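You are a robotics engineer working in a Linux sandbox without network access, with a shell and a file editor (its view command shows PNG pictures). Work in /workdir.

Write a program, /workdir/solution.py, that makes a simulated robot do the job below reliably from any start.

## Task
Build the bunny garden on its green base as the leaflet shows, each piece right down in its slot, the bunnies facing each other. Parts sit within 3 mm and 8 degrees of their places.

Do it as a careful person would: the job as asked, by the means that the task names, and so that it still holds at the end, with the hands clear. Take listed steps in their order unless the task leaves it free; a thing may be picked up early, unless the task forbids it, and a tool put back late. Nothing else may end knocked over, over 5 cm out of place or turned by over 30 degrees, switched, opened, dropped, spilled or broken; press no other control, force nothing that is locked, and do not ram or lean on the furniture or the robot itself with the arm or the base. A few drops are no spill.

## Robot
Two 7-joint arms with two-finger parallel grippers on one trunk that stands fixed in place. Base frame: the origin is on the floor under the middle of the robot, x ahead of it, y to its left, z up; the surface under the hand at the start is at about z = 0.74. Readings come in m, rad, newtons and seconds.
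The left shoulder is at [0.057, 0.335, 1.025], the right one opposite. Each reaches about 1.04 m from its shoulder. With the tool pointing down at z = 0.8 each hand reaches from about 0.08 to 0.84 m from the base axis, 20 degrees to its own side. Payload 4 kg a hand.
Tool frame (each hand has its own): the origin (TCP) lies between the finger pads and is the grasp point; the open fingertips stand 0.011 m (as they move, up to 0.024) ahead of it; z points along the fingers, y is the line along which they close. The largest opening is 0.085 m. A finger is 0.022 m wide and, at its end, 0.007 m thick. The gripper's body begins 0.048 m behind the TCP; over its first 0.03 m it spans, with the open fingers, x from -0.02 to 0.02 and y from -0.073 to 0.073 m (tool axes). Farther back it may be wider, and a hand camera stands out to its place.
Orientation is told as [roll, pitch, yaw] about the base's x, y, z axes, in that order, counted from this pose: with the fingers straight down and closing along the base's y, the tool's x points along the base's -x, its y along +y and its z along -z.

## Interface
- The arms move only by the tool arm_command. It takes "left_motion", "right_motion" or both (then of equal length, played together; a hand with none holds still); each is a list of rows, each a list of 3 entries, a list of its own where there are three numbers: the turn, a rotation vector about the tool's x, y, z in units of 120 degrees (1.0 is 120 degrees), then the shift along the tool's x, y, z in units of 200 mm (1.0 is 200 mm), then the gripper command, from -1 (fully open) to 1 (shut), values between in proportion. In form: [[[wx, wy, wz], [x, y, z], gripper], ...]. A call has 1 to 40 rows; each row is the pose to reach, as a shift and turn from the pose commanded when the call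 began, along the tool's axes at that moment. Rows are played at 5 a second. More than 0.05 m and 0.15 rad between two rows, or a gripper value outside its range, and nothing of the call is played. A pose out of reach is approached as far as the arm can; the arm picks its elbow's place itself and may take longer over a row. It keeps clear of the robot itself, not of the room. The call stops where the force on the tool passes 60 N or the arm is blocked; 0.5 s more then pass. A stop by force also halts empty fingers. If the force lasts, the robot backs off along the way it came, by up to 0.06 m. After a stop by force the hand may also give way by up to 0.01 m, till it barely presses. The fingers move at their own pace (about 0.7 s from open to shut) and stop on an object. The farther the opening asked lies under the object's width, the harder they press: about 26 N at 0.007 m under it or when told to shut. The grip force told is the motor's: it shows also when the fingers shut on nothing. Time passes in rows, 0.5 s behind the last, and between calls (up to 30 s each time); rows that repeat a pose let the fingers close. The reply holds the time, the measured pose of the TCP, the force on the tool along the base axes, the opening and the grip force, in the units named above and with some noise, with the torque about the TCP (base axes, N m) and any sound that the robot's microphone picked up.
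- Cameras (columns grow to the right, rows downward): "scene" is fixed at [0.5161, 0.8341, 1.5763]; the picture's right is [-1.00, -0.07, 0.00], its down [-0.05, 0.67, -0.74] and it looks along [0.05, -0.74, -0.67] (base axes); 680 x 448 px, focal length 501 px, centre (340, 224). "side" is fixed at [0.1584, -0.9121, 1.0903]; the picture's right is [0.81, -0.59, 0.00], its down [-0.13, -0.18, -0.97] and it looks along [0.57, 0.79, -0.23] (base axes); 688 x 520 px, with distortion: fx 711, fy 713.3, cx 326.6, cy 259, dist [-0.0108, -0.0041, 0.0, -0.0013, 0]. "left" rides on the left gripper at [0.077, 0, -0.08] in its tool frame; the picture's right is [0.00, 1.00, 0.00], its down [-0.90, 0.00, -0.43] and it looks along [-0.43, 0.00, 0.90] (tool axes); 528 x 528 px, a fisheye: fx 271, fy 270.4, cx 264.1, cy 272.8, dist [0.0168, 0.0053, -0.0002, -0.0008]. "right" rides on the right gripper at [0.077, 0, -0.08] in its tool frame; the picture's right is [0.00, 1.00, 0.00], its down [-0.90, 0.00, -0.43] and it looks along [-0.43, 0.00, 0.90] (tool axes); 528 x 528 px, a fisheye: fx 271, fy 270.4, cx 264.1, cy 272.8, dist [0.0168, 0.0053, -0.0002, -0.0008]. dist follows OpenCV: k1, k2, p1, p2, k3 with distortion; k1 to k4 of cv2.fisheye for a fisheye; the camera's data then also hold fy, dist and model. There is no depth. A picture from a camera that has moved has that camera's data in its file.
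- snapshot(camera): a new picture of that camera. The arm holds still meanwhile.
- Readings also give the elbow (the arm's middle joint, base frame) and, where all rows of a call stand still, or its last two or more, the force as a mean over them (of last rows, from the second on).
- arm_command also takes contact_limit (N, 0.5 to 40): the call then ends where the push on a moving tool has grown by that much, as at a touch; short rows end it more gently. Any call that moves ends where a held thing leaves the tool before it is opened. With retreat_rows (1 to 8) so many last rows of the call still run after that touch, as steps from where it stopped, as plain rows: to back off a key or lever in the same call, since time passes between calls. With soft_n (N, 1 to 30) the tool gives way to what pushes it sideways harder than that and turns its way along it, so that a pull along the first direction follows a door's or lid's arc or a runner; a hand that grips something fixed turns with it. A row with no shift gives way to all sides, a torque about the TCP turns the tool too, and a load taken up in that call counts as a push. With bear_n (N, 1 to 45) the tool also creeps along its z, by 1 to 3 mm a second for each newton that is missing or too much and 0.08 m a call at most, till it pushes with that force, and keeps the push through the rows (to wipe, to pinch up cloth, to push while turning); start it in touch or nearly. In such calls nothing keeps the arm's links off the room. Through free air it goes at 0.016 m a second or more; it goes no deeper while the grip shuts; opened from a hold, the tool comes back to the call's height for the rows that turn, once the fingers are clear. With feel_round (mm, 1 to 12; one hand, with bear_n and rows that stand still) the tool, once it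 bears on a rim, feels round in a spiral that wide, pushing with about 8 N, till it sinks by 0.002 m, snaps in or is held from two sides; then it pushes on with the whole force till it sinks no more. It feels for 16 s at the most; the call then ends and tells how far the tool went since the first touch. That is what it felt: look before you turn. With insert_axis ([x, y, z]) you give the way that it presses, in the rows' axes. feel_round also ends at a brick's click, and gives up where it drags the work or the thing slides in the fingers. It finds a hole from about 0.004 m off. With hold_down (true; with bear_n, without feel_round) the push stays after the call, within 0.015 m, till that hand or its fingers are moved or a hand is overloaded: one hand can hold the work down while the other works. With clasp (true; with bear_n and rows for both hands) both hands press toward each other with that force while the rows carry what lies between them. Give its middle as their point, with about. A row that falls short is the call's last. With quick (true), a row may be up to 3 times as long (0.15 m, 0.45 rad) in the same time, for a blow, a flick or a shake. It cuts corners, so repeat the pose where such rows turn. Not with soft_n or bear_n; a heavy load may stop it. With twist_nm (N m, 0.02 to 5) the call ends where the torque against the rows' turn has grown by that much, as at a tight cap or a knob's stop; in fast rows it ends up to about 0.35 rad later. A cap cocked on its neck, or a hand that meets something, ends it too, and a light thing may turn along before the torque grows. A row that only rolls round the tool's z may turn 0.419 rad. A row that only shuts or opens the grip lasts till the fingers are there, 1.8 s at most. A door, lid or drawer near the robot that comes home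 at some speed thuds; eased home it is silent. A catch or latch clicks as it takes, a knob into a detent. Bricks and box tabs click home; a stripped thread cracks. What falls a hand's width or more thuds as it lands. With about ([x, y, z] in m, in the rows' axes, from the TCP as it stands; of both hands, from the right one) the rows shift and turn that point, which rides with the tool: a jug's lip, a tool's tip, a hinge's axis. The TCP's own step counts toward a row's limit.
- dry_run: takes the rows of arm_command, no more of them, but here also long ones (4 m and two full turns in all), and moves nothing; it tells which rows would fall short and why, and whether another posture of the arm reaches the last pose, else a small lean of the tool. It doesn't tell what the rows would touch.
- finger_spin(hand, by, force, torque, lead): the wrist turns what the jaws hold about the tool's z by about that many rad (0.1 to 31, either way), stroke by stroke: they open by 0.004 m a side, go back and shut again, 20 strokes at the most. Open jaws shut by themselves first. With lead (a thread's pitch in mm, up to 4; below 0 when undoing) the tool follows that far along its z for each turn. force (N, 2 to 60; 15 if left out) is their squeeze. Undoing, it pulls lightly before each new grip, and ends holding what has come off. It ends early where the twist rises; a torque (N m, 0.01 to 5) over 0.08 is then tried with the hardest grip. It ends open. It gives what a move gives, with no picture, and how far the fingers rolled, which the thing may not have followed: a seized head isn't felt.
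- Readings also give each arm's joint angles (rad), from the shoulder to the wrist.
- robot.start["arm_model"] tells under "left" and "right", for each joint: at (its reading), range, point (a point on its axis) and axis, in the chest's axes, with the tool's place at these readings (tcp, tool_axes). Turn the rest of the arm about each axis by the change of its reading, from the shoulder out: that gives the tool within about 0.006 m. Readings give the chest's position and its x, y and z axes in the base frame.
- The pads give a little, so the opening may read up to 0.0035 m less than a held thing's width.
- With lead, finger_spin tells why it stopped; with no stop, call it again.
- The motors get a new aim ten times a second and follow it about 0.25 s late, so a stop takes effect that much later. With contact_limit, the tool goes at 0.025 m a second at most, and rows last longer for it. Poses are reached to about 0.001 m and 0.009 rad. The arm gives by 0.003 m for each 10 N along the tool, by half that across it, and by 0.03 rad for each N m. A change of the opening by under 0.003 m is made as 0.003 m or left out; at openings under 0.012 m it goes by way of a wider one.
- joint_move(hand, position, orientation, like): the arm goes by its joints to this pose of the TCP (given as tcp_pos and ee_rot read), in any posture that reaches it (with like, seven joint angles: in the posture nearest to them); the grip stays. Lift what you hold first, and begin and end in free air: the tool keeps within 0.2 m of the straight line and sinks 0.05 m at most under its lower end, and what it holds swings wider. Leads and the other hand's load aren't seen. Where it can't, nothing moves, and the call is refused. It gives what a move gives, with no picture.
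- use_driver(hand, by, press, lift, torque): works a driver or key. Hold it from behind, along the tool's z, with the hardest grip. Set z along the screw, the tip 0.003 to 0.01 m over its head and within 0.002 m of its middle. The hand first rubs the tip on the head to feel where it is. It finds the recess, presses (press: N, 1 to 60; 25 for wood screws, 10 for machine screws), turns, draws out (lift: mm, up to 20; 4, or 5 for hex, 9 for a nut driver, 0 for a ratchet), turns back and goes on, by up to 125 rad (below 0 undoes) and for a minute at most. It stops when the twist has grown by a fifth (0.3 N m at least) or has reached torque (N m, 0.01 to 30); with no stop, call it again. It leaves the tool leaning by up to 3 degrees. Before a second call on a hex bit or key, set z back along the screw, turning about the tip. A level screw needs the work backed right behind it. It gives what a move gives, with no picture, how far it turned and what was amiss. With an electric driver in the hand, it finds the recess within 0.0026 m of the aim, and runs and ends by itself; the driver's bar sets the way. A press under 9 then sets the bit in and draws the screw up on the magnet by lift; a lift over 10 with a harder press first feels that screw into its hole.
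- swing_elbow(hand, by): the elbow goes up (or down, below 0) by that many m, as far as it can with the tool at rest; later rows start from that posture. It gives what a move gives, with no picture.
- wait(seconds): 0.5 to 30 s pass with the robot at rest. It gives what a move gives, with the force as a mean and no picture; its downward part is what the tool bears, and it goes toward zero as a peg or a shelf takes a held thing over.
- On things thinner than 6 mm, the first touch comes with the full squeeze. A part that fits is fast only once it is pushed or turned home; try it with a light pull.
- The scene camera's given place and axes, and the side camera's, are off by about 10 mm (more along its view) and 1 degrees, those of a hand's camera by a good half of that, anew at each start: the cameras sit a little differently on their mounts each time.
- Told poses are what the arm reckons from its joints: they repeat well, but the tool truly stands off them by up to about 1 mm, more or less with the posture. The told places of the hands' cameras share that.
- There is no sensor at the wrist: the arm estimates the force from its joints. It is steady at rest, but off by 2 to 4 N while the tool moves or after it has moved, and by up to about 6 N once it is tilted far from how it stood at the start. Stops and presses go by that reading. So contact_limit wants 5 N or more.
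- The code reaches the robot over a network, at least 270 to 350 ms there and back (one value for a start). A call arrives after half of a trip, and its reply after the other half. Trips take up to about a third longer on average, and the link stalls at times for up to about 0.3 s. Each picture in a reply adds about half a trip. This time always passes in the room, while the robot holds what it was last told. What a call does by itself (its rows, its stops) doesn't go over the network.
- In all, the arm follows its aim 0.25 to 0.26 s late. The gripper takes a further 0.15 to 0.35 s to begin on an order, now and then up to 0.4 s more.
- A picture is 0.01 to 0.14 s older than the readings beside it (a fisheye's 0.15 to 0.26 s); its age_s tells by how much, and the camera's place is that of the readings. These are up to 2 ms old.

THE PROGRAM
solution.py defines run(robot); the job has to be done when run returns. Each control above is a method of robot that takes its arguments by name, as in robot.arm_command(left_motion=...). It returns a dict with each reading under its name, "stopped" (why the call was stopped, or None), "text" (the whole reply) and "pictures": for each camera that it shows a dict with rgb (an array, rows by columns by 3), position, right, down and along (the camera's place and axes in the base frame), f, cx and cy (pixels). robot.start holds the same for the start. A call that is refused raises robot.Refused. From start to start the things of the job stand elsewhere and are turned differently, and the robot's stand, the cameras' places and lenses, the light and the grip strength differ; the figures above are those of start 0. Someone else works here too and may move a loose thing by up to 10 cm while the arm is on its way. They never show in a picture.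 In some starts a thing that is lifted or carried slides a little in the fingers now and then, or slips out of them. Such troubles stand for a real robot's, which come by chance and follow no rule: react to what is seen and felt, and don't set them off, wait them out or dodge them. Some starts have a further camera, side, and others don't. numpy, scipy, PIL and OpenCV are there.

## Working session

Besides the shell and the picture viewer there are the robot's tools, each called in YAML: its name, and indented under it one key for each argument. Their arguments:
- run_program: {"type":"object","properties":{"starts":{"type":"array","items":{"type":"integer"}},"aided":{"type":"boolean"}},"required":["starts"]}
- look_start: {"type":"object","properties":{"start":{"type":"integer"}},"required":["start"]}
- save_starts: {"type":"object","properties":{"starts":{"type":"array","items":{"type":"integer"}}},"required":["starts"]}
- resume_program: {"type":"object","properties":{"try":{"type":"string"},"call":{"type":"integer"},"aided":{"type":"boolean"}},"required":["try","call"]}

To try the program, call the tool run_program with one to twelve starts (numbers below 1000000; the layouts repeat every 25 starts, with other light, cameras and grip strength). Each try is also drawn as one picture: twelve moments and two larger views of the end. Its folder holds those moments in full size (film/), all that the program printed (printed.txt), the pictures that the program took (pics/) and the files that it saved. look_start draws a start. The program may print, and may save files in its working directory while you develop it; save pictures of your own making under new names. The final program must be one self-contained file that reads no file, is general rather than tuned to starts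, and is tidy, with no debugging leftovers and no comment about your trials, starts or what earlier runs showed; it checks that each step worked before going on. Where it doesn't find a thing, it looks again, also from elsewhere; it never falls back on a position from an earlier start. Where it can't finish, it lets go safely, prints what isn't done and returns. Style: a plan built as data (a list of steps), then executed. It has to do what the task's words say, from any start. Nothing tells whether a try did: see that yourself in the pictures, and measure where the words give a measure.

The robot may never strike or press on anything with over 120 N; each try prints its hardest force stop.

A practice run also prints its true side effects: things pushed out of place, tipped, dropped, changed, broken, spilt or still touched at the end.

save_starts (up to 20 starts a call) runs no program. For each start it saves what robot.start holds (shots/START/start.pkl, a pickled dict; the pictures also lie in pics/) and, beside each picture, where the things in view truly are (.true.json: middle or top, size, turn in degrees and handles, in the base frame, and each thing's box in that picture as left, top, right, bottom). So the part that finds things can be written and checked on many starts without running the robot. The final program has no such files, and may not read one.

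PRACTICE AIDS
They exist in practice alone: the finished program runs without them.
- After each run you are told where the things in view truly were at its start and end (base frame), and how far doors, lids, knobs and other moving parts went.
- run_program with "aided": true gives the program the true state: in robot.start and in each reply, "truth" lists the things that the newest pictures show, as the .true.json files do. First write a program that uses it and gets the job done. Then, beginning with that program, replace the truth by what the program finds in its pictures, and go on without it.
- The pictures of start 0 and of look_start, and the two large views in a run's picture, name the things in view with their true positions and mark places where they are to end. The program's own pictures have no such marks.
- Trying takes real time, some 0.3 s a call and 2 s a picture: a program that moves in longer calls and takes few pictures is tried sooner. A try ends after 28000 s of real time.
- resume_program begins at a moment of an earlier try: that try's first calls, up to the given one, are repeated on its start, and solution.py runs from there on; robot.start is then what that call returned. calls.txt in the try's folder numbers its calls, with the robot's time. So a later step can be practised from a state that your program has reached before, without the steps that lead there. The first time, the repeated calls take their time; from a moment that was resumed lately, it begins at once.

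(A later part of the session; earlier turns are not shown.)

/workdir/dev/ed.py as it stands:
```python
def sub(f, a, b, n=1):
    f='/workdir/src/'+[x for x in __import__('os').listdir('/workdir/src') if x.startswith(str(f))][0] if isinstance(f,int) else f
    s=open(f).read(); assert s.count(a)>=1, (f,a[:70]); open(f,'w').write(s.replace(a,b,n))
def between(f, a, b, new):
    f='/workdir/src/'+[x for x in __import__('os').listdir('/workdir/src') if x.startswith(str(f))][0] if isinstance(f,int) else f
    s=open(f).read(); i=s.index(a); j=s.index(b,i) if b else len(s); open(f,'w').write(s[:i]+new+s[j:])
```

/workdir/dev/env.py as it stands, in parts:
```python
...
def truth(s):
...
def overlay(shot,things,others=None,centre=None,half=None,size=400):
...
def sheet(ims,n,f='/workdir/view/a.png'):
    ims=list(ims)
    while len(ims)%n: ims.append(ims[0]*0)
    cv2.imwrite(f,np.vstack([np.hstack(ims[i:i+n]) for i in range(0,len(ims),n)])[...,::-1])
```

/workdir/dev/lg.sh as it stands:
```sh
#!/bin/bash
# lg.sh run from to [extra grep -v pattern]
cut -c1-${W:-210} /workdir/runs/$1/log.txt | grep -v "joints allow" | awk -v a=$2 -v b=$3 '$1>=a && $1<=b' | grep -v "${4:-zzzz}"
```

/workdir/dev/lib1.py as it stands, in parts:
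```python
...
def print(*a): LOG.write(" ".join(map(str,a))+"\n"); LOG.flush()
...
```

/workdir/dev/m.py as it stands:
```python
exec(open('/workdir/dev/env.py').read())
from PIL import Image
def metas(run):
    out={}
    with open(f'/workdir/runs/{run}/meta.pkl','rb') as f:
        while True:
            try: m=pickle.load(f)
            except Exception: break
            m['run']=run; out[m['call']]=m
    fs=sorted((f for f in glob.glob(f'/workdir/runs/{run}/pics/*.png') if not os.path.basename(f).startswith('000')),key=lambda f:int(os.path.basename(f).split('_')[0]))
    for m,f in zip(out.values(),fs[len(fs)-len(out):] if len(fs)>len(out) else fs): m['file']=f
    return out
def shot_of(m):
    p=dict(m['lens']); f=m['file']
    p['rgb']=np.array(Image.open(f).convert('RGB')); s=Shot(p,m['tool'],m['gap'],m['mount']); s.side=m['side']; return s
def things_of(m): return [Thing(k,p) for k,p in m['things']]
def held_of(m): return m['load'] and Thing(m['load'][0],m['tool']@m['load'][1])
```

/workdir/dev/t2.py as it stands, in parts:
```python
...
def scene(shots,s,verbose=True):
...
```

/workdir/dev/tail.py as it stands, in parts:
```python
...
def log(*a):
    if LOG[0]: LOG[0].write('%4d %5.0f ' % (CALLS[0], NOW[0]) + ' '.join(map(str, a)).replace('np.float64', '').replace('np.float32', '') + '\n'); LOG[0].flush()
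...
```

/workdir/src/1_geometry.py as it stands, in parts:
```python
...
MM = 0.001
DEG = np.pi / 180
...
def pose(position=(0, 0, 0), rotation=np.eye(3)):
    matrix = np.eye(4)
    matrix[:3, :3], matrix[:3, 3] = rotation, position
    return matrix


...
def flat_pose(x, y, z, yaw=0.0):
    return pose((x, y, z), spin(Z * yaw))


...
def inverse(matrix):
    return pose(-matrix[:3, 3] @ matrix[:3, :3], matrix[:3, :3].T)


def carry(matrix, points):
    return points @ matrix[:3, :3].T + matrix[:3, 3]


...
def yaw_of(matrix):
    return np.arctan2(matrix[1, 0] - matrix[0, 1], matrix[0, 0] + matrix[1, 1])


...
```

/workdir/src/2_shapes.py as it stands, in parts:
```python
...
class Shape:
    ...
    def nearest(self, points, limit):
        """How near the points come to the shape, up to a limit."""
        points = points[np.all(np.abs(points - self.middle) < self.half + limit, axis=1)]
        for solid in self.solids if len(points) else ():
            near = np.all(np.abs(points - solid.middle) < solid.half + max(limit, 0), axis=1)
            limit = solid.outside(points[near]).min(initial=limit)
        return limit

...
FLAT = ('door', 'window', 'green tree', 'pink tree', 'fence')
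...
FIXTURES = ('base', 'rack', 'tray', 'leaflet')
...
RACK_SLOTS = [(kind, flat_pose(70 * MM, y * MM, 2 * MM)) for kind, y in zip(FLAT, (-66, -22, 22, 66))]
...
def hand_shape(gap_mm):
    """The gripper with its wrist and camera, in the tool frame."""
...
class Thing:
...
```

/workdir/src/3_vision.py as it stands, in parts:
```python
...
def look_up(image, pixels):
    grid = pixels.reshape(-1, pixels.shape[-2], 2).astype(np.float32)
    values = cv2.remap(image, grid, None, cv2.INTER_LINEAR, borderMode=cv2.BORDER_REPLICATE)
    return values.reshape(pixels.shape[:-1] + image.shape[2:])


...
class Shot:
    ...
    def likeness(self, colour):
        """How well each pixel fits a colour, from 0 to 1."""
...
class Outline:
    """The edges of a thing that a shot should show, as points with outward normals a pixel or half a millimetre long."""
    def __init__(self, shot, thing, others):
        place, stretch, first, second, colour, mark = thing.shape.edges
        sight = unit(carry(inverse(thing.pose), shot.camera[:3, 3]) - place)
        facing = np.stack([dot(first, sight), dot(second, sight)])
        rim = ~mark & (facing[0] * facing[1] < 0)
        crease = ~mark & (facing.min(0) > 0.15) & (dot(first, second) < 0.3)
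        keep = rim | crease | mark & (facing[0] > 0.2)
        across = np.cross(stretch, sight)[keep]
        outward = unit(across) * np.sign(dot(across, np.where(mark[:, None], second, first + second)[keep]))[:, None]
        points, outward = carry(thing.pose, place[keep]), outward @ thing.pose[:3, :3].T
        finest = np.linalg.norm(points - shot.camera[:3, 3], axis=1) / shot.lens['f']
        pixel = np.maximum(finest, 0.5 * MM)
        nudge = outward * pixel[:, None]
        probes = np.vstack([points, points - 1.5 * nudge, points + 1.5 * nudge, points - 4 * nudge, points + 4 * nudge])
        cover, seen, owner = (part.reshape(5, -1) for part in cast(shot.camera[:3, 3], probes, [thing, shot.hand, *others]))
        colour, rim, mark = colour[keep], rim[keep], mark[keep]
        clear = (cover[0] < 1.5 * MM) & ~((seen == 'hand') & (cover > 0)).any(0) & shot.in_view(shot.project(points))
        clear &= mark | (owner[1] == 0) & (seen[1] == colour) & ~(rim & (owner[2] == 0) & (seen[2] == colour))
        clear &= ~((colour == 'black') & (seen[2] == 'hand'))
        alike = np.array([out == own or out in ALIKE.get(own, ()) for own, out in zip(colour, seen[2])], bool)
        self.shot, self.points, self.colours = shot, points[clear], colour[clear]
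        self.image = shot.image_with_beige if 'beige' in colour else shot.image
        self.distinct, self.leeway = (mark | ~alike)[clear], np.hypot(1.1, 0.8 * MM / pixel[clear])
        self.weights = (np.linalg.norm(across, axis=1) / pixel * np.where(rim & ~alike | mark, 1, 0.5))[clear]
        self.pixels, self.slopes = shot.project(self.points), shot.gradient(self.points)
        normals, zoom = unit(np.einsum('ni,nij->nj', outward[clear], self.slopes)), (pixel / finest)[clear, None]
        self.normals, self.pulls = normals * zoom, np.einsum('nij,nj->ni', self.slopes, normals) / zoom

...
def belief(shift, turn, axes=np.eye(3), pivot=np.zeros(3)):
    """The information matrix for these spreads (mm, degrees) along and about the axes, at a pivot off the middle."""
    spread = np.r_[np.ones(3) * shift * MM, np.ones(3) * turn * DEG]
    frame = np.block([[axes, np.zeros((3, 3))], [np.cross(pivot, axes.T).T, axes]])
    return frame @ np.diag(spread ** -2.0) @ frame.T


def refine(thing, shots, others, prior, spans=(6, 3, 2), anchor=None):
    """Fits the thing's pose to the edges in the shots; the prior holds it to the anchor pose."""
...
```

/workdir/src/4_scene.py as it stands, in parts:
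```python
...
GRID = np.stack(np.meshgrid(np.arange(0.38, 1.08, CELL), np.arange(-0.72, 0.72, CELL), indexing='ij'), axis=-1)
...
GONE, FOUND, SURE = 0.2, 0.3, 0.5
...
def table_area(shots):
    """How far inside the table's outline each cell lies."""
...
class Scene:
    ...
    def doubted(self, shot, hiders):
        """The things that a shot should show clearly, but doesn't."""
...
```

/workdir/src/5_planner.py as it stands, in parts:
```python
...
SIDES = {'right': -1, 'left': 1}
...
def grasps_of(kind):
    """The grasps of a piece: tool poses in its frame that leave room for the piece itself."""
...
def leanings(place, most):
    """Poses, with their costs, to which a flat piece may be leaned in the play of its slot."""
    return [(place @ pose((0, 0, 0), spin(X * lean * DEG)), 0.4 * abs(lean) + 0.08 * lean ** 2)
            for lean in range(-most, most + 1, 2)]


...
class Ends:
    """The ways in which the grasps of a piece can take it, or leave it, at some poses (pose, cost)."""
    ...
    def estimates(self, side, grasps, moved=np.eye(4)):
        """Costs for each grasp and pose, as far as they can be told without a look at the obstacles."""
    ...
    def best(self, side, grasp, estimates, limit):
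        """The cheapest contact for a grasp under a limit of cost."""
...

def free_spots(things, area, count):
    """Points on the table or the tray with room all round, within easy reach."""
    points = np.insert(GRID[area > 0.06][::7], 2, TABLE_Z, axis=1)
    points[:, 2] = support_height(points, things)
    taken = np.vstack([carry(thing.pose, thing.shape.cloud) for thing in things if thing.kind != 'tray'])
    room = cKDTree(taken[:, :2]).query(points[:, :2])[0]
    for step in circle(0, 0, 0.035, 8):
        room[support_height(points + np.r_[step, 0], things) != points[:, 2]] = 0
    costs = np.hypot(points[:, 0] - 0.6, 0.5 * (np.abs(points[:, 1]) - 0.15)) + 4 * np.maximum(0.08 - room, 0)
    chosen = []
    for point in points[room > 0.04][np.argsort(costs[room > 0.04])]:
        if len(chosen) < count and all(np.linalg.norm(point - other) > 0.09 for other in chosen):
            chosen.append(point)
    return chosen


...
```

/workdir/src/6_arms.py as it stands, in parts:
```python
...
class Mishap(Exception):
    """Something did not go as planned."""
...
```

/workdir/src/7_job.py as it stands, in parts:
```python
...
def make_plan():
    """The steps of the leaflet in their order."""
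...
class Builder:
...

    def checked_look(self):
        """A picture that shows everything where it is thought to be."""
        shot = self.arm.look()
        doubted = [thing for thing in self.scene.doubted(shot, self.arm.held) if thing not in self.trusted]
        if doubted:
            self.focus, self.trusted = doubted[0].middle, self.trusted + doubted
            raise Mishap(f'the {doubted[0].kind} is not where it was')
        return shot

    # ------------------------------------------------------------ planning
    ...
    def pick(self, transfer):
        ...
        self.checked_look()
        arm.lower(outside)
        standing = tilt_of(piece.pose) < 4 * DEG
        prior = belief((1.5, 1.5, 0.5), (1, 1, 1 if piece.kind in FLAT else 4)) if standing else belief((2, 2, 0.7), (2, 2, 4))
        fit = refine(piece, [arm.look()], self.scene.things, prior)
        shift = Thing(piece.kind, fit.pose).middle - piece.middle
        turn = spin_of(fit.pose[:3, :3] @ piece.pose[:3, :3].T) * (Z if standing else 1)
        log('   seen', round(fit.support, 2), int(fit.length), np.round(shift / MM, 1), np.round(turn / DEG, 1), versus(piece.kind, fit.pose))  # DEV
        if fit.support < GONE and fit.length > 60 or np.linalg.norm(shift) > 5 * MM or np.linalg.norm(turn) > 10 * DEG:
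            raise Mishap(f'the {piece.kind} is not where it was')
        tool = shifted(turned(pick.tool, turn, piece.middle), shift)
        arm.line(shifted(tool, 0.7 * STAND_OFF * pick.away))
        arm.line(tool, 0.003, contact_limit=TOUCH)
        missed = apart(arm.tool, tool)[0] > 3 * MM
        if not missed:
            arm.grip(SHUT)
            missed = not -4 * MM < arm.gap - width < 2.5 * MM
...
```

View /workdir/runs/012_start4/film.png

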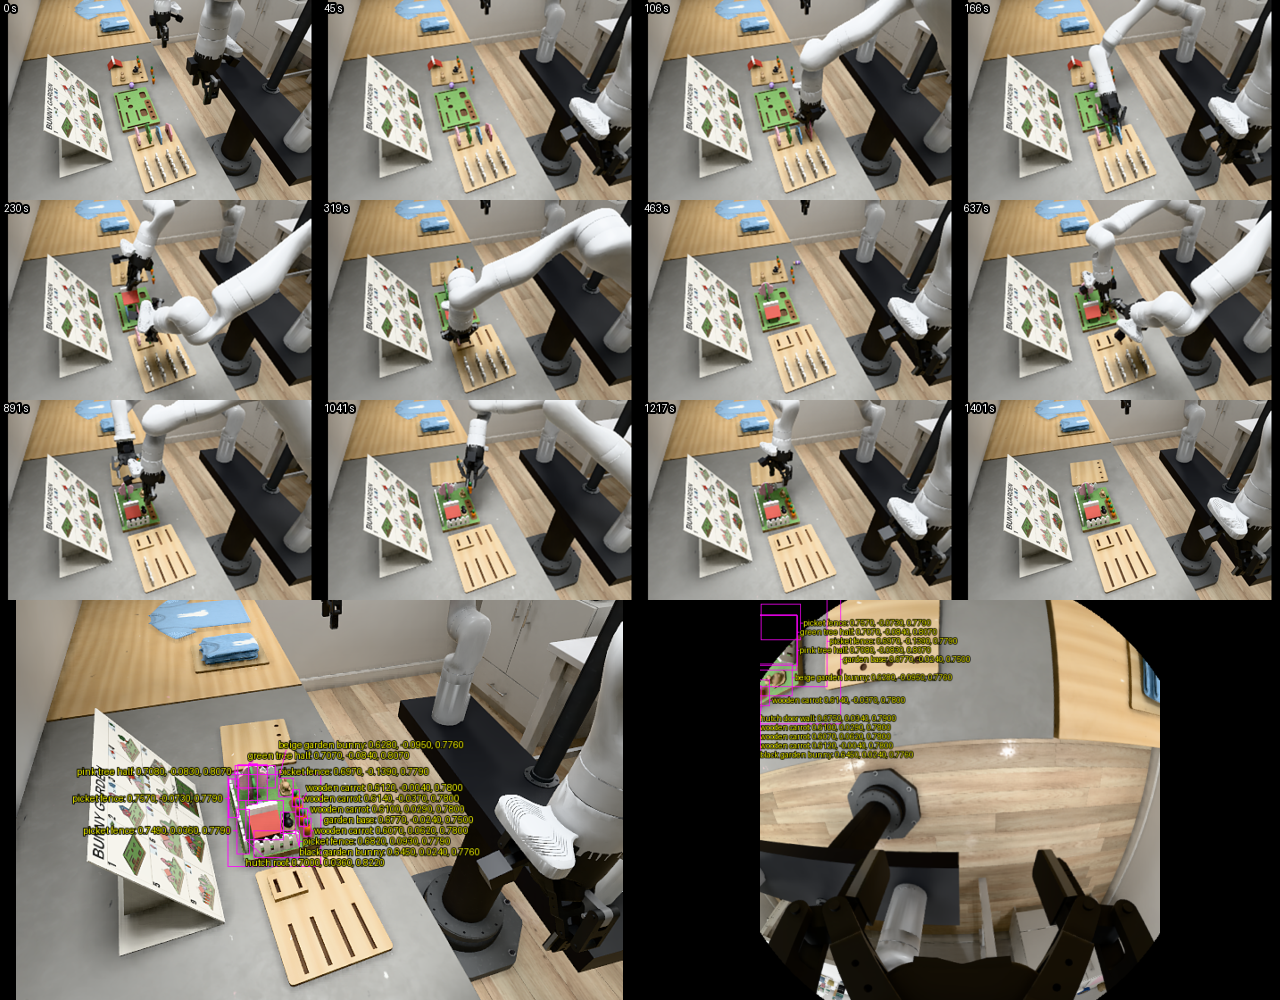

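```bash
cd /workdir && W=150 dev/lg.sh 012_start3 0 999 "shot\|refit\|board\|doubt \[\]\|settle" | awk '/PICK carrot/{n++} n>=4' | grep -v "held\|touch" | head -50; cat > dev/sum.sh <<'E'
#!/bin/bash
# per run: touches per piece, mishaps, slides
for r in "$@"; do echo "== $r $(tail -1 /workdir/runs/$r/log.txt | awk '{print $2}')s"; awk '/ DROP /{name=$4" "$5; sub(/ [0-9.]+$/,"",name); if(!(name in n)){order[++k]=name; n[name]=0}; d[name]++} /~ touch/{n[name]++} END{for(i=1;i<=k;i++) if(n[order[i]]>0||d[order[i]]>1) printf "%s:%dd%dt ", order[i], d[order[i]], n[order[i]]; print ""}' /workdir/runs/$r/log.txt; grep "MISHAP\|~ left\|~ right\|~ short\|SHIFT\|HAND" /workdir/runs/$r/log.txt | grep -v "joints allow" | cut -c1-${W:-130} | uniq -f2 -c | cut -c6-; done
E
chmod +x dev/sum.sh; dev/sum.sh 012_start{3,4}
```

```text
 574  1254 PICK carrot left cost 5.1 w18 tip [-0.  0. 27.] lean 52 | pick 1.3 at [ 0.557 -0.444  0.749] tilt 91 open 30 back q [ 0.7 -0.7] r 0.698 | d
 578  1266    seen 0.77 247 [-0.6 -0.3 -0.1] [0.1 0.3 0.4] | vs truth [-0.4 -0.9  0.1] y0 t90/90
 581  1274    grip 16.7 [-0.2 -0.9 -0.1]
 583  1278 DROP carrot 4 1.7 at [ 0.613 -0.014  0.75 ] tilt 0 open 24 back
 585  1283    doubt [('black bunny', (0.28), 169)]
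 585  1283    view (array([ 0.04, -0.16,  0.12]), array([1.5, 0.2]), 45)
 589  1292    at [ 0.7 -0.8 23.3] [ 0.  -0.5 -0.4] h 23.2..23.3 rise 0.0
 593  1298    at [-0.  -0.3  8.2] [-0.9  0.3  0.1] h 8.1..8.3 rise 0.0
 599  1306    at [-0.  -0.   8.3] [-0.   0.2  0.2] h 8.3..8.4 rise 0.0
 604  1312    at [-0.  -0.6  8.3] [-0.2  0.3 -0.5] h 8.3..8.4 rise 0.0
 610  1321    at [-0.3 -1.   8.7] [-0.3 -0.  -0.1] h 8.7..8.7 rise 0.0
 615  1327    at [-0.8 -0.1 11. ] [-0.1  0.1 -0.7] h 11.0..11.0 rise 0.0
 621  1336    at [ 0.8 -1.8 10. ] [0.  0.  0.3] h 10.0..10.0 rise 0.0
 626  1342    at [ 1.7 -0.9 10.9] [ 0.7  0.1 -0.4] h 10.9..11.0 rise 0.0
 631  1348    at [-0.1  1.  11.1] [-0.2  0.1  0.3] h 11.1..11.1 rise 0.0
 637  1356    at [ 1.6  2.3 11.3] [-0.1 -0.3  0.4] h 11.2..11.3 rise 0.0
 642  1363    at [ 0.7 -1.2 11.3] [-0.1  0.1 -0. ] h 11.3..11.4 rise 0.0
 647  1369    at [ 0.8  1.1 11.5] [-0.  0.  0.] h 11.5..11.5 rise 0.0
 653  1376    at [-0.8  0.2 11.4] [-0.1  0.  -0. ] h 11.4..11.4 rise 0.0
 658  1383    at [-1.7  0.1 11.4] [0.1 0.2 0.3] h 11.4..11.4 rise 0.0
 661  1389 MISHAP carrot 4 the carrot does not go into its slot
 669  1405 scene lacks {} seated XXXXXXXXXXXXXXX.
 669  1405 DROP carrot 4 1.3 at [ 0.613 -0.015  0.75 ] tilt 0 open 27 back
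 671  1414    doubt [('black bunny', (0.3), 165)]
 671  1414    view (array([ 0.04, -0.16,  0.12]), array([1.5, 0.2]), 45)
 675  1423    at [ 1.3  0.7 22.6] [ 0.3 -0.3 -0.7] h 22.6..22.7 rise 0.0
 679  1429    at [-0.4 -1.4 -1.4] [0.4 0.1 0.3] h -1.4..-1.4 rise 0.0
 684  1436    placed 0.7 212 [ 0.5  0.  -0.1] 0.8 | vs truth [ 0.8 -0.  -0.4] y0 t1/0
 691  1451 scene lacks {} seated XXXXXXXXXXXXXXXX
== 012_start3 1451s
pink tree:1d2t egg:2d0t beige bunny:3d1t back right:2d1t left fence:2d6t carrot:5d14t 
 1  372   831 MISHAP back right fence the green tree is not where it was
 1  661  1389 MISHAP carrot 4 the carrot does not go into its slot
== 012_start4 1395s
green tree:2d0t egg:3d1t beige bunny:1d1t back left:1d1t right fence:1d1t carrot:4d0t 
```

```bash
cd /workdir && W=150 dev/lg.sh 012_start3 589 679 "shot\|refit\|doubt\|settle" | grep "touch\|board" | cut -c1-70 | paste - - | head -8;  cat > /tmp/b.py <<'E'
exec(open('/workdir/dev/m.py').read())
M=metas('012_start3'); ims=[]
for a in (592,614,678):
    m=M[a]; th=things_of(m); T=m['tool']; h=hand_shape(17)
    print(a,np.round(T[:3,3],4),np.round(T[:3,2],2),[(t.kind,round(float(h.nearest(carry(inverse(T)@t.pose,t.shape.cloud),.02)/MM),1)) for t in th if h.nearest(carry(inverse(T)@t.pose,t.shape.cloud),.02)<.015], carry(T,h.corners)[:,2].min())
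    sa,sb=shot_of(m),shot_of(M[a+1]); hd=held_of(m)
    ims+=[overlay(sa,[hd],th+[sa.hand,hd],hd.middle,.06,450),overlay(sb,[hd],th+[sa.hand,hd],hd.middle,.09,450)]
sheet(ims[0::2]+ims[1::2],3)
E
python3 /tmp/b.py; W=150 dev/lg.sh 012_start3 0 999 "shot\|refit\|board\|doubt \[\]\|settle" | awk '/DROP left fence/{n++} n>=1' | grep -v "held" | head -24
```

```text
 589  1292    board 0.45 1856 [0.9 0.1 0.2]	 591  1298    ~ touch [1.7, -1.4, 2.3]
 593  1298    board 0.4 1549 [-0.  -0.1 -0. ]	 597  1306    ~ touch [0.6, -1.2, 2.6]
 599  1306    board 0.4 1578 [ 0.2 -0.1  0.1]	 602  1312    ~ touch [2.4, -0.5, 2.9]
 604  1312    board 0.4 1572 [-0.1  0.3  0. ]	 608  1321    ~ touch [-0.8, -0.6, 2.3]
 610  1321    board 0.4 1598 [ 0.3 -0.4  0.3]	 613  1327    ~ touch [-0.1, 0.3, 4.7]
 615  1327    board 0.42 1576 [ 1.   0.2 -0.6]	 619  1336    ~ touch [2.6, 0.3, 3.9]
 621  1336    board 0.42 1599 [ 0.7  0.2 -0.2]	 624  1342    ~ touch [1.2, -1.3, 3.2]
 626  1342    board 0.41 1640 [0.1 0.  0.1]	 629  1348    ~ touch [2.9, -2.5, 3.5]
592 [ 0.598 -0.026  0.8  ] [ 0.64  0.46 -0.62] [('base', 11.1), ('beige bunny', 14.9), ('carrot', 8.1)] 0.7758359179730654
614 [ 0.6   -0.027  0.802] [ 0.64  0.45 -0.62] [('base', 12.2), ('carrot', 8.0)] 0.7779345179359043
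678 [ 0.598 -0.025  0.791] [ 0.64  0.45 -0.62] [('base', 5.2), ('beige bunny', 11.9), ('carrot', 6.4)] 0.7676310963755106
 411   911 DROP left fence 0.2 at [0.677 0.118 0.75 ] tilt 0 open 15 back
 413   914    view (array([ 0.  , -0.17,  0.11]), array([ 1. , -1.7]), 45)
 417   925    at [ 1.1  1.2 24.2] [-0.2 -0.6  0. ] h 23.7..24.7 rise 0.0
 419   931    ~ touch [-0.7, -1.4, -0.9]
 421   931    at [2.8 0.8 6.6] [ 0.7 -5.   0.1] h 2.3..11.0 rise 0.0
 421   931 DROP left fence 1.5 at [0.677 0.118 0.75 ] tilt 2 open 15 back
 425   941    doubt [('fence', (0.3), 151)]
 425   941    view (array([ 0.  , -0.17,  0.11]), array([ 1. , -1.7]), 45)
 429   952    at [-0.7 -1.  23.9] [-0.3  0.3 -0.1] h 23.6..24.2 rise 0.0
 431   958    ~ touch [0.3, -1.7, 0.7]
 433   958    at [ 1.4  0.9 10.8] [ 1.3 -0.6 -0. ] h 10.2..11.5 rise 0.0
 436   964    ~ touch [2.4, -0.1, -1.4]
 438   964    at [-0.3 -1.6  9.5] [-0.9 -0.3  0.1] h 9.2..9.8 rise 0.0
 441   970    ~ touch [1.4, -1.0, 1.8]
 443   970    at [ 1.   0.6 11.3] [ 0.5 -0.3 -0.1] h 11.1..11.6 rise 0.0
 448   980    ~ touch [-0.1, -1.7, 0.8]
 450   980    at [ 0.3  0.1 11.3] [ 0.1 -0.4 -0.2] h 10.9..11.6 rise 0.0
 455   989    ~ touch [-0.9, -2.2, 1.1]
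 457   989    at [ 0.4  1.1 11.3] [-0.3 -0.2  0.6] h 11.1..11.5 rise 0.0
 462   996    at [ 0.2 -1.4  1.3] [-1.  -0.3 -0.4] h 1.0..1.6 rise 0.0
 467  1004    placed 0.64 454 [-0.4  0.3  0.6] 0.5 | vs truth [ 0.5 -1.2  0.7] y-0 t0/0
 468  1009 PICK fence left cost 0.6 w6 tip [-18.   0.  32.] lean 23 | pick 0.1 at [0.708 0.344 0.743] tilt 1 open 19 back q [1.2 1.7] r 0.661 | drop 0
 472  1018    seen 0.78 188 [-1.5  1.2  0.1] [-0.  -0.  -0.1] | vs truth [0.2 0.3 1. ] y-0 t1/0
 475  1025    grip 6.1 [ 0.6 -0.1  0. ]
```

View /workdir/view/a.png

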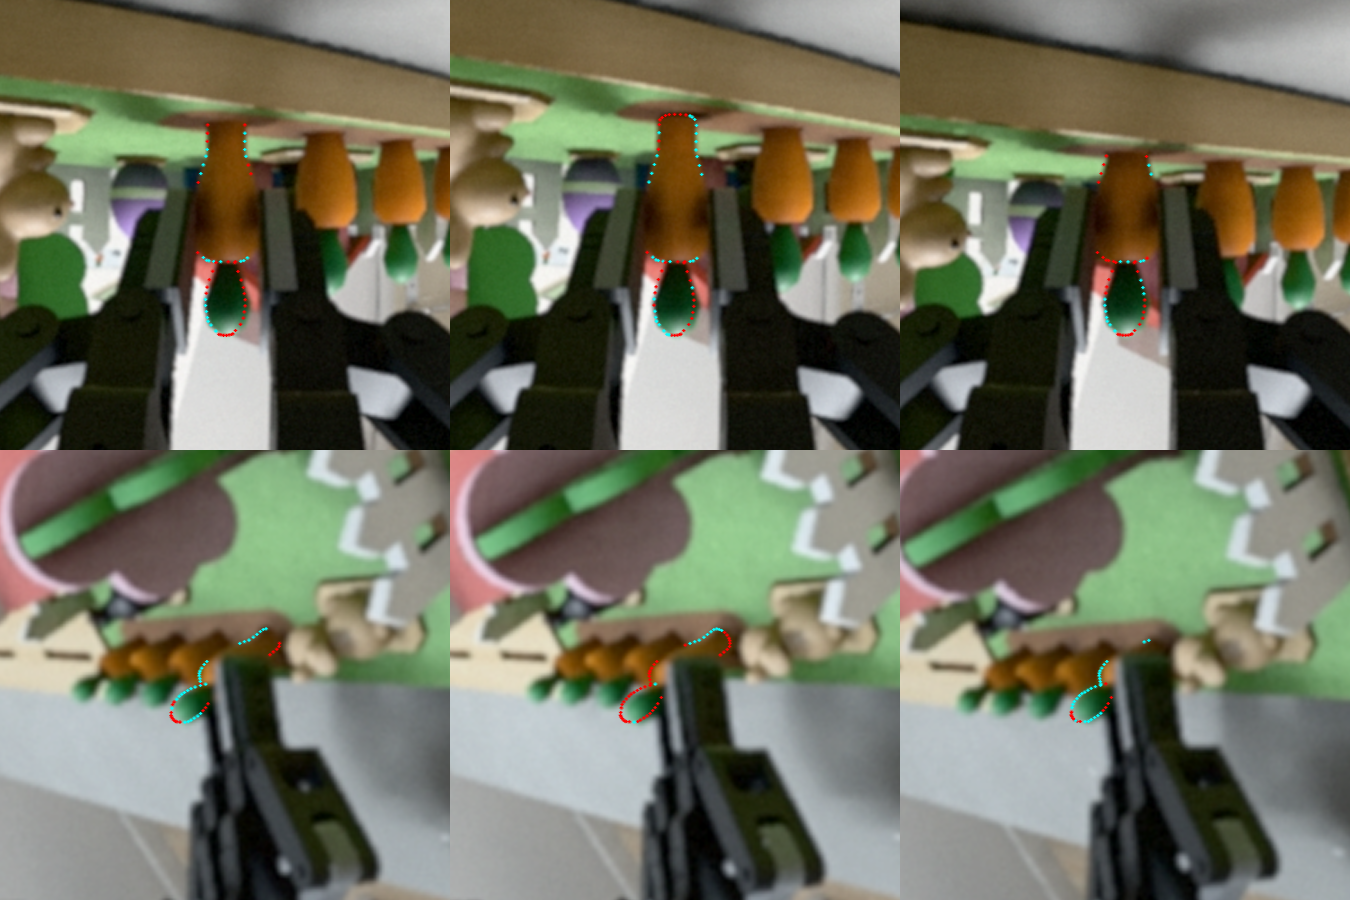

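```bash
cd /workdir && cat > /tmp/b.py <<'E'
exec(open('/workdir/dev/m.py').read())
ims=[];ims2=[]
for run in ('012_start5','012_start3','012_start4'):
    M=metas(run); L=open(f'/workdir/runs/{run}/log.txt').read().split('\n'); on=False; ks=[]
    for l in L:
        if 'PICK' in l: on='beige' in l
        if on and ' seen ' in l: ks.append(int(l.split()[0]))
    for k in ks[:1]+ks[-1:][:len(ks)-1]:
        m=M[k]; s=shot_of(m); th=things_of(m); b=[t for t in th if t.kind=='beige bunny'][0]
        f=refine(b,[s],th,belief(1.5,2)); b.pose=f.pose
        o=Outline(s,b,[t for t in th if t is not b]); px=o.pixels[o.colours=='beige']-4*o.normals[o.colours=='beige']; pw=o.pixels[o.colours=='wood']-3*o.normals[o.colours=='wood']
        hsv=cv2.cvtColor(s.image,cv2.COLOR_RGB2HSV)
        print(run,k,round(f.support,2),np.percentile(look_up(hsv,px),[20,50,80],axis=0).T.round(2).tolist(),np.median(look_up(hsv,pw),axis=0))
        ims.append(overlay(s,[b],th,b.middle,.045,300)); s.lens=dict(s.lens,rgb=(np.dstack([s.likeness('beige')]*3)*255).astype(np.uint8)); ims2.append(overlay(s,[],th,b.middle,.045,300))
sheet(ims+ims2,len(ims))
E
python3 /tmp/b.py
```

```text
012_start5 227 0.36 [[32.65, 33.95, 34.84], [0.45, 0.56, 0.63], [0.59, 0.63, 0.76]] [37.012  0.535  0.676]
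012_start5 349 0.27 [[34.82, 36.13, 37.95], [0.59, 0.66, 0.74], [0.4, 0.45, 0.51]] [39.288  0.628  0.413]
012_start3 260 0.26 [[33.7, 34.81, 36.14], [0.58, 0.62, 0.67], [0.56, 0.6, 0.72]] [37.511  0.517  0.659]
012_start3 313 0.31 [[31.38, 31.87, 32.68], [0.39, 0.42, 0.46], [0.68, 0.82, 0.95]] [34.888  0.359  0.881]
012_start4 280 0.39 [[32.42, 34.71, 36.38], [0.37, 0.6, 0.76], [0.52, 0.66, 0.99]] [38.853  0.612  0.574]
```

View /workdir/view/a.png

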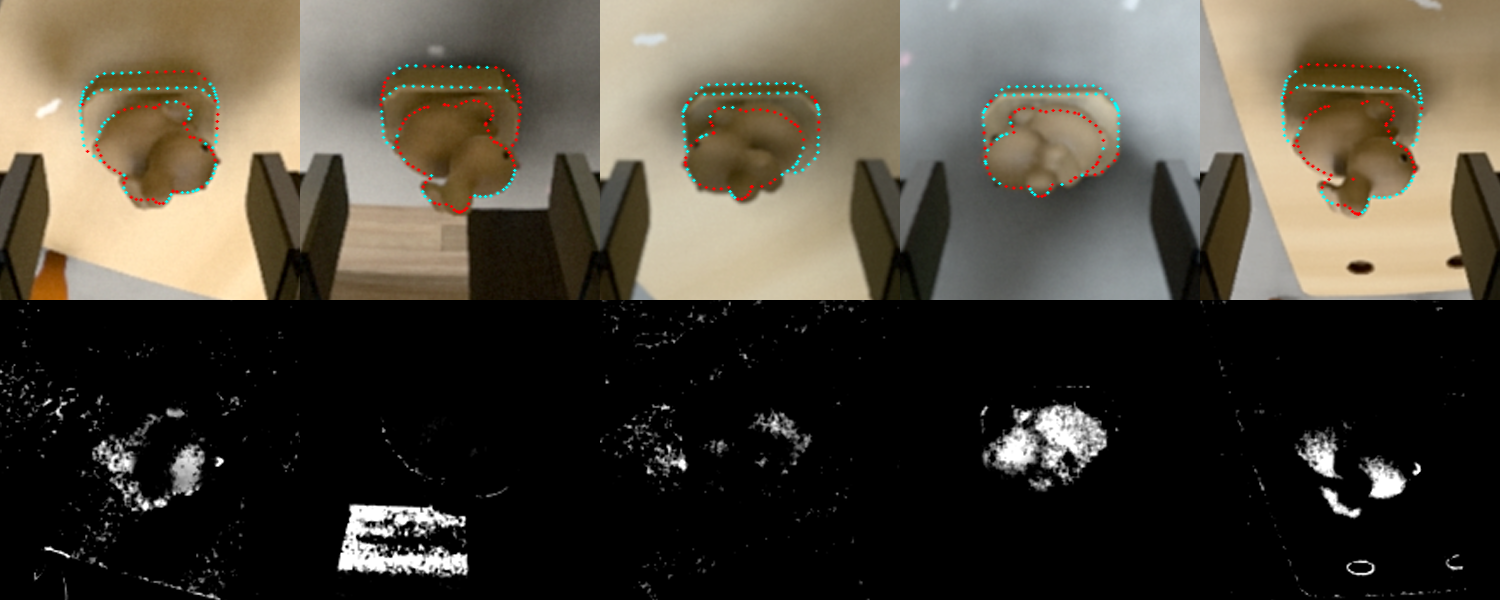

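```bash
cd /workdir && cat > /tmp/e.py <<'E'
exec(open('/workdir/dev/ed.py').read())
sub(3,"        clear &= ~((colour == 'black') & (seen[2] == 'hand'))\n","        clear &= ~((colour == 'black') & (seen[2] == 'hand')) & ~((colour == 'beige') & (owner[2] == 0))\n")
sub(7,'''        if doubted:
            self.focus, self.trusted = doubted[0].middle, self.trusted + doubted
            raise Mishap(f'the {doubted[0].kind} is not where it was')
        return shot
''','''        self.question(doubted)
        return shot
''')
sub(7,"        doubted = [thing for thing in self.scene.doubted(shot, self.arm.held) if thing not in self.trusted]\n        self.question(doubted)","        self.question(self.scene.doubted(shot, self.arm.held))")
sub(7,"    def checked_look(self):",'''    def question(self, things):
        """Has these things looked at anew, unless that was just done."""
        things = [thing for thing in things if thing not in self.trusted]
        if things:
            self.focus, self.trusted = things[0].middle, self.trusted + things
            raise Mishap(f'the {things[0].kind} is not where it was')

    def checked_look(self):''')
sub(7,"        if fit.support < GONE and fit.length > 60 or np.linalg.norm(shift)","        self.question([piece] if fit.support < GONE and fit.length > 60 else [])\n        if np.linalg.norm(shift)")
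E
python3 /tmp/e.py; python3 /tmp/b.py; grep -B1 "green tree is not" runs/012_start3/log.txt | cut -c1-200; cat dev/p1.py; cat /tmp/a.py | head -30
```

```text
012_start5 227 0.45 [[32.64, 33.45, 34.5], [0.43, 0.54, 0.59], [0.61, 0.66, 0.8]] [37.147  0.545  0.668]
012_start5 349 0.37 [[34.21, 36.52, 38.25], [0.56, 0.62, 0.66], [0.42, 0.49, 0.51]] [39.138  0.628  0.415]
012_start3 260 0.41 [[34.74, 35.62, 36.51], [0.61, 0.65, 0.67], [0.55, 0.58, 0.6]] [37.451  0.518  0.636]
012_start3 313 0.33 [[31.76, 32.16, 33.4], [0.45, 0.48, 0.55], [0.58, 0.66, 0.75]] [34.911  0.356  0.878]
012_start4 280 0.51 [[31.84, 33.42, 35.27], [0.35, 0.49, 0.64], [0.58, 0.78, 1.05]] [38.862  0.611  0.573]
 372   831    doubt [('green tree', (0.2), 286)]
 372   831 MISHAP back right fence the green tree is not where it was
exec(open('/workdir/dev/env.py').read())
def layout(s):
    th=truth(s); base=[t for t in th if t.kind=='base'][0]
    f=[t for t in th if t.kind in FLAT]; d=[t for t in th if t.kind=='door'][0]
    yaw=yaw_of(d.pose); yaw=yaw if np.sin(yaw)<0 else yaw+np.pi
    th.append(Thing('rack',flat_pose(*d.pose[:2,3],.742,yaw)@inverse(RACK_SLOTS[0][1])))
    x=max(carry(base.pose,base.shape.corners)[:,0].max()+.035,base.pose[0,3]+.14)
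    th.append(Thing('leaflet',flat_pose(x,base.pose[1,3],.745,yaw+np.pi/2)))
    return th,base
if __name__=='__main__':
  for s in map(int,sys.argv[1:]):
    th,base=layout(s); t0=time.time(); out=[]; placed=[]
    for st in make_plan():
        goal=base.pose@st.seat; c=[t for t in th if t.kind==st.kind and t not in placed]; best=None
        for p in c: best=plan_transfer(p,leanings(st.kind,goal,4),th,best.cost-.2 if best else 25) or best
        if best: p=best.piece; out.append('%s%.0f'%(best.side[0],best.cost))
        elif c:
            p=c[0]; o=[t for t in th if t is not p]; G=grasps_of(p.kind); n=[]
            for E in (Ends(p.kind,leanings(p.kind,p.pose,6),o,False),Ends(p.kind,leanings(p.kind,goal,4),o,True)):
                n.append([sum(E.best(sd,g,e,25)[0] is not None for g,e in zip(G,E.estimates(sd,G))) for sd in SIDES])
            out.append('['+st.name+str(n)+']')
        else: p=Thing(st.kind,goal); th.append(p); out.append('-')
        p.pose=goal; placed.append(p)
    print(s,' '.join(out),'%.0fs'%(time.time()-t0),flush=True)
exec(open('/workdir/dev/m.py').read())
LOG[0]=sys.stdout
class R: start=pickle.load(open('/workdir/shots/0/start.pkl','rb'))
M=metas('009_start4'); m=M[32]; b=Builder(R,make_plan()); b.scene.things=things_of(m)
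b.scene.area=table_area([shot_of(M[c]) for c in M if c<31])
for st in b.plan:
  for k in range(4):
    t0=time.time(); tr,goals=b.choose_transfer(st); t1=time.time()
    o='left' if tr.side=='right' else 'right'; held=Thing(st.kind,shifted(tr.drop.place,.012*Z)); th=[t for t in b.scene.things if t is not tr.piece]
    v=viewpoint(o,b.arms[o].home,tr.side,[shifted(tr.drop.tool,.024*Z),raised(tr.side,tr.drop.tool,Thing(st.kind,inverse(tr.grasp.tool)))],held,th)
    s=held.middle-carry(v,CAMERA)
    print(st.name,describe(tr)[:60],'%.1fs %.1fs'%(t1-t0,time.time()-t1),np.round(-s,2),'face %.2f'%abs(unit(s)@tr.drop.tool[:3,1]),np.round(unit(s)@v[:3,:3],2),np.round(wrist_angles(o,v),1),round(reach_of(o,v),2)); tr.piece.pose=tr.drop.place
    if b.seated(st): break
```

```bash
cd /workdir && cat > /tmp/b.py <<'E'
exec(open('/workdir/dev/m.py').read())
for run in ('012_start3','012_start4','012_start5','012_start9'):
    M=metas(run); m=M[[k for k in M if k>31][0]]; th=things_of(m)
    print(run,[(t.kind,np.round(t.pose[:2,3],3).tolist(),round(yaw_of(t.pose)/DEG)) for t in th if t.kind in FIXTURES])
    A=table_area([shot_of(M[c]) for c in M if c<31]); c=GRID[A>0]; print('   table',c.min(0),c.max(0), GRID[:,180][A[:,180]>0].min(0))
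E
python3 /tmp/b.py
cat > /tmp/e.py <<'E'
exec(open('/workdir/dev/ed.py').read())
sub(5,"def free_spots(",'''def easiest_drop(kind, goals, things, limit):
    """The least cost at which any grasp leaves a piece at one of the goals, up to a limit."""
    grasps, drops = grasps_of(kind), Ends(kind, goals, things, True)
    options = [(grasp.cost + row.min(), side, grasp, row) for side in SIDES for grasp, row in zip(grasps, drops.estimates(side, grasps))]
    for estimate, side, grasp, row in sorted(options, key=lambda option: option[0]):
        if estimate >= limit - 0.3:
            break
        drop = drops.best(side, grasp, row, limit - 0.3 - grasp.cost)
        limit = grasp.cost + drop.cost if drop else limit
    return limit


def free_spots(''')
E
python3 /tmp/e.py
cat > dev/p1.py <<'E'
exec(open('/workdir/dev/env.py').read())
def layout(s):
    th=truth(s); base=[t for t in th if t.kind=='base'][0]
    d=[t for t in th if t.kind=='door'][0]
    yaw=yaw_of(d.pose); yaw=yaw if np.sin(yaw)<0 else yaw+np.pi
    th.append(Thing('rack',flat_pose(*d.pose[:2,3],.742,yaw)@inverse(RACK_SLOTS[0][1])))
    x=max(carry(base.pose,base.shape.corners)[:,0].max()+.035,base.pose[0,3]+.14)
    th.append(Thing('leaflet',flat_pose(x,base.pose[1,3],.74,yaw+np.pi/2)))
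    return th,base
def goals_of(kind,place): return leanings(place,4 if kind in FLAT and kind!='pink tree' else 0)
if __name__=='__main__':
  for s in map(int,sys.argv[1:]):
    th,base=layout(s); t0=time.time(); out=[]; th=[t for t in th if t.kind in FIXTURES]
    for st in make_plan():
        goal=base.pose@st.seat; out.append('%4.1f'%easiest_drop(st.kind,goals_of(st.kind,goal),th,15)); th.append(Thing(st.kind,goal))
    print('%2d %.2f %5.2f %4d'%(s,*base.pose[:2,3],yaw_of(base.pose)/DEG),' '.join(out),'%.0fs'%(time.time()-t0),flush=True)
E
(python3 dev/p1.py $(seq 0 12) > /tmp/o1 & python3 dev/p1.py $(seq 13 24) > /tmp/o2; wait); echo "                   door wind roof gree pink  egg blck beig   bl   br    l    r carrots"; cat /tmp/o1 /tmp/o2
```

```text
012_start3 [('base', [0.677, 0.001], -85), ('leaflet', [0.833, -0.083], 7), ('rack', [0.645, 0.277], -87), ('tray', [0.677, -0.27], 96)]
   table [ 0.388 -0.6  ] [1.076 0.66 ] [0.44 0.  ]
012_start4 [('base', [0.679, -0.024], -86), ('leaflet', [0.83, 0.023], 6), ('rack', [0.625, 0.246], -84), ('tray', [0.672, -0.326], 89)]
   table [ 0.4   -0.644] [1.076 0.604] [0.424 0.   ]
012_start5 [('base', [0.648, -0.024], -175), ('leaflet', [0.886, -0.026], 4), ('rack', [0.7, 0.282], -92), ('tray', [0.68, -0.278], 89)]
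   table [ 0.472 -0.612] [1.076 0.596] [0.48 0.  ]
012_start9 [('base', [0.68, 0.066], -90), ('leaflet', [0.817, 0.106], -4), ('rack', [0.643, 0.338], -87), ('tray', [0.673, -0.201], 3)]
   table [ 0.428 -0.536] [1.076 0.668] [0.456 0.   ]
                   door wind roof gree pink  egg blck beig   bl   br    l    r carrots
 0 0.67 -0.07  170  0.0  0.1  0.1  0.0  0.4  1.0  4.1  2.5  4.8  1.2 15.0  0.6  0.1  2.2  0.1  0.0 10s
 1 0.63 -0.06  -95  0.0  0.1  0.1  0.0  0.4  1.0  2.5  2.5  4.8  1.0  0.8  0.6  0.1  2.3  0.1  0.0 9s
 2 0.68 -0.00  -95  0.0  0.2  0.1  0.0  0.4  1.4  2.5  2.5  7.1  1.0  0.8  0.6  0.0  2.3  0.1  0.0 7s
 3 0.68  0.00  -85  0.0  0.1  0.1  0.1  0.4  1.1  2.5  2.5  5.9  1.2  0.8  0.4  0.1  2.3  0.1  0.0 7s
 4 0.68 -0.02  -86  0.0  0.1  0.1  0.1  0.4  1.5  2.5  2.5  5.8  1.5  0.8  0.4  0.1  2.3  0.1  0.0 8s
 5 0.65 -0.02 -175  0.0  0.1  0.1  0.0  0.4  1.0  2.5  2.5  4.8  1.0  1.1  0.6  0.1  2.3  0.1  0.0 7s
 6 0.64 -0.07  172  0.0  0.1  0.0  0.0  0.4  1.0  3.1  2.5  4.8  1.2  6.6  0.6  0.1  2.3  0.2  0.0 7s
 7 0.63  0.02   -2  0.0  0.1  0.0  0.0  0.4  1.0  2.5  2.5  4.8  1.2  0.8  0.5  0.1  2.2  0.1  0.0 7s
 8 0.64 -0.03  -31  0.0  0.1  0.0  0.1  0.4  1.0  2.5  2.5  5.7  1.1  0.8  0.6  0.1  2.3  0.1  0.0 9s
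 9 0.68  0.07  -89  0.0  0.1  0.0  0.1  0.4  1.0  2.5  2.5  6.1  1.2  0.9  0.6  0.0  2.3  0.1  0.0 7s
10 0.63  0.13 -167  0.0  0.1  0.0  0.0  0.4  1.0  2.5  2.6  4.8  1.0  0.8  0.6  0.1  2.6  0.5  0.0 8s
11 0.75 -0.10  -92  0.3  2.2  0.1  0.7  0.4 15.0  2.5  2.5 15.0 15.0  0.8  0.6  0.1  2.6  0.1  0.0 5s
12 0.60  0.07   10  0.0  0.1  0.0  0.0  0.4  1.0  2.5  2.5  4.8  1.2  0.8  1.5  0.1  2.6  0.1  0.0 9s
13 0.61 -0.13   15  0.0  0.1  0.0  0.0  0.4  1.0  2.5  2.5  4.8  1.1  1.0  0.9  0.0  2.2  0.1  0.0 11s
14 0.64  0.08  168  0.0  0.1  0.1  0.0  0.4  1.0  2.5  2.5  4.8  1.0  3.1  0.9  0.0  2.6  0.1  0.0 7s
15 0.60 -0.04 -174  0.0  0.1  0.0  0.0  0.4  1.0  2.5  2.5  4.8  1.2  0.8  0.6  0.0  2.3  0.1  0.0 8s
16 0.68 -0.03  -79  0.0  0.1  0.1  0.2  0.4  1.6  2.5  2.5  5.8  1.3  0.8  0.4  0.1  2.2  0.1  0.0 8s
17 0.61 -0.01    3  0.0  0.1  0.0  0.0  0.4  1.0  2.5  2.5  4.8  1.2  0.8  0.5  0.0  2.2  0.1  0.0 8s
18 0.62 -0.10   92  0.0  0.1  0.0  0.0  0.4  1.0  2.5  2.5  4.8  1.4  0.8  0.8  0.0  2.6  0.1  0.0 8s
19 0.61 -0.03 -162  0.0  0.1  0.0  0.0  0.4  1.0  2.5  2.5  4.8  1.2  0.8  0.6  0.1  2.3  0.1  0.0 8s
20 0.68 -0.06  155  0.0  0.1  0.1  0.0  0.4  1.0 15.0  2.5  4.8  1.2  6.8  0.6  0.6  2.4  0.8  0.0 7s
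21 0.65  0.01  -81  0.0  0.1  0.0  0.0  0.4  1.0  2.5  2.5  5.7  1.3  0.8  0.6  0.0  2.3  0.1  0.0 8s
22 0.68 -0.02  -89  0.0  0.1  0.1  0.0  0.4  1.7  2.5  2.5  6.3  1.0  0.8  0.4  0.1  2.3  0.1  0.0 8s
23 0.66  0.02  165  0.0  0.1  0.1  0.0  0.4  1.0  3.0  2.5  4.8  1.3 15.0  0.7  0.1  2.6  0.1  0.0 7s
24 0.63  0.07  -91  0.0  0.1  0.0  0.0  0.4  1.0  2.5  2.5  5.7  1.2  0.8  0.6  0.0  2.3  0.1  0.0 9s
```

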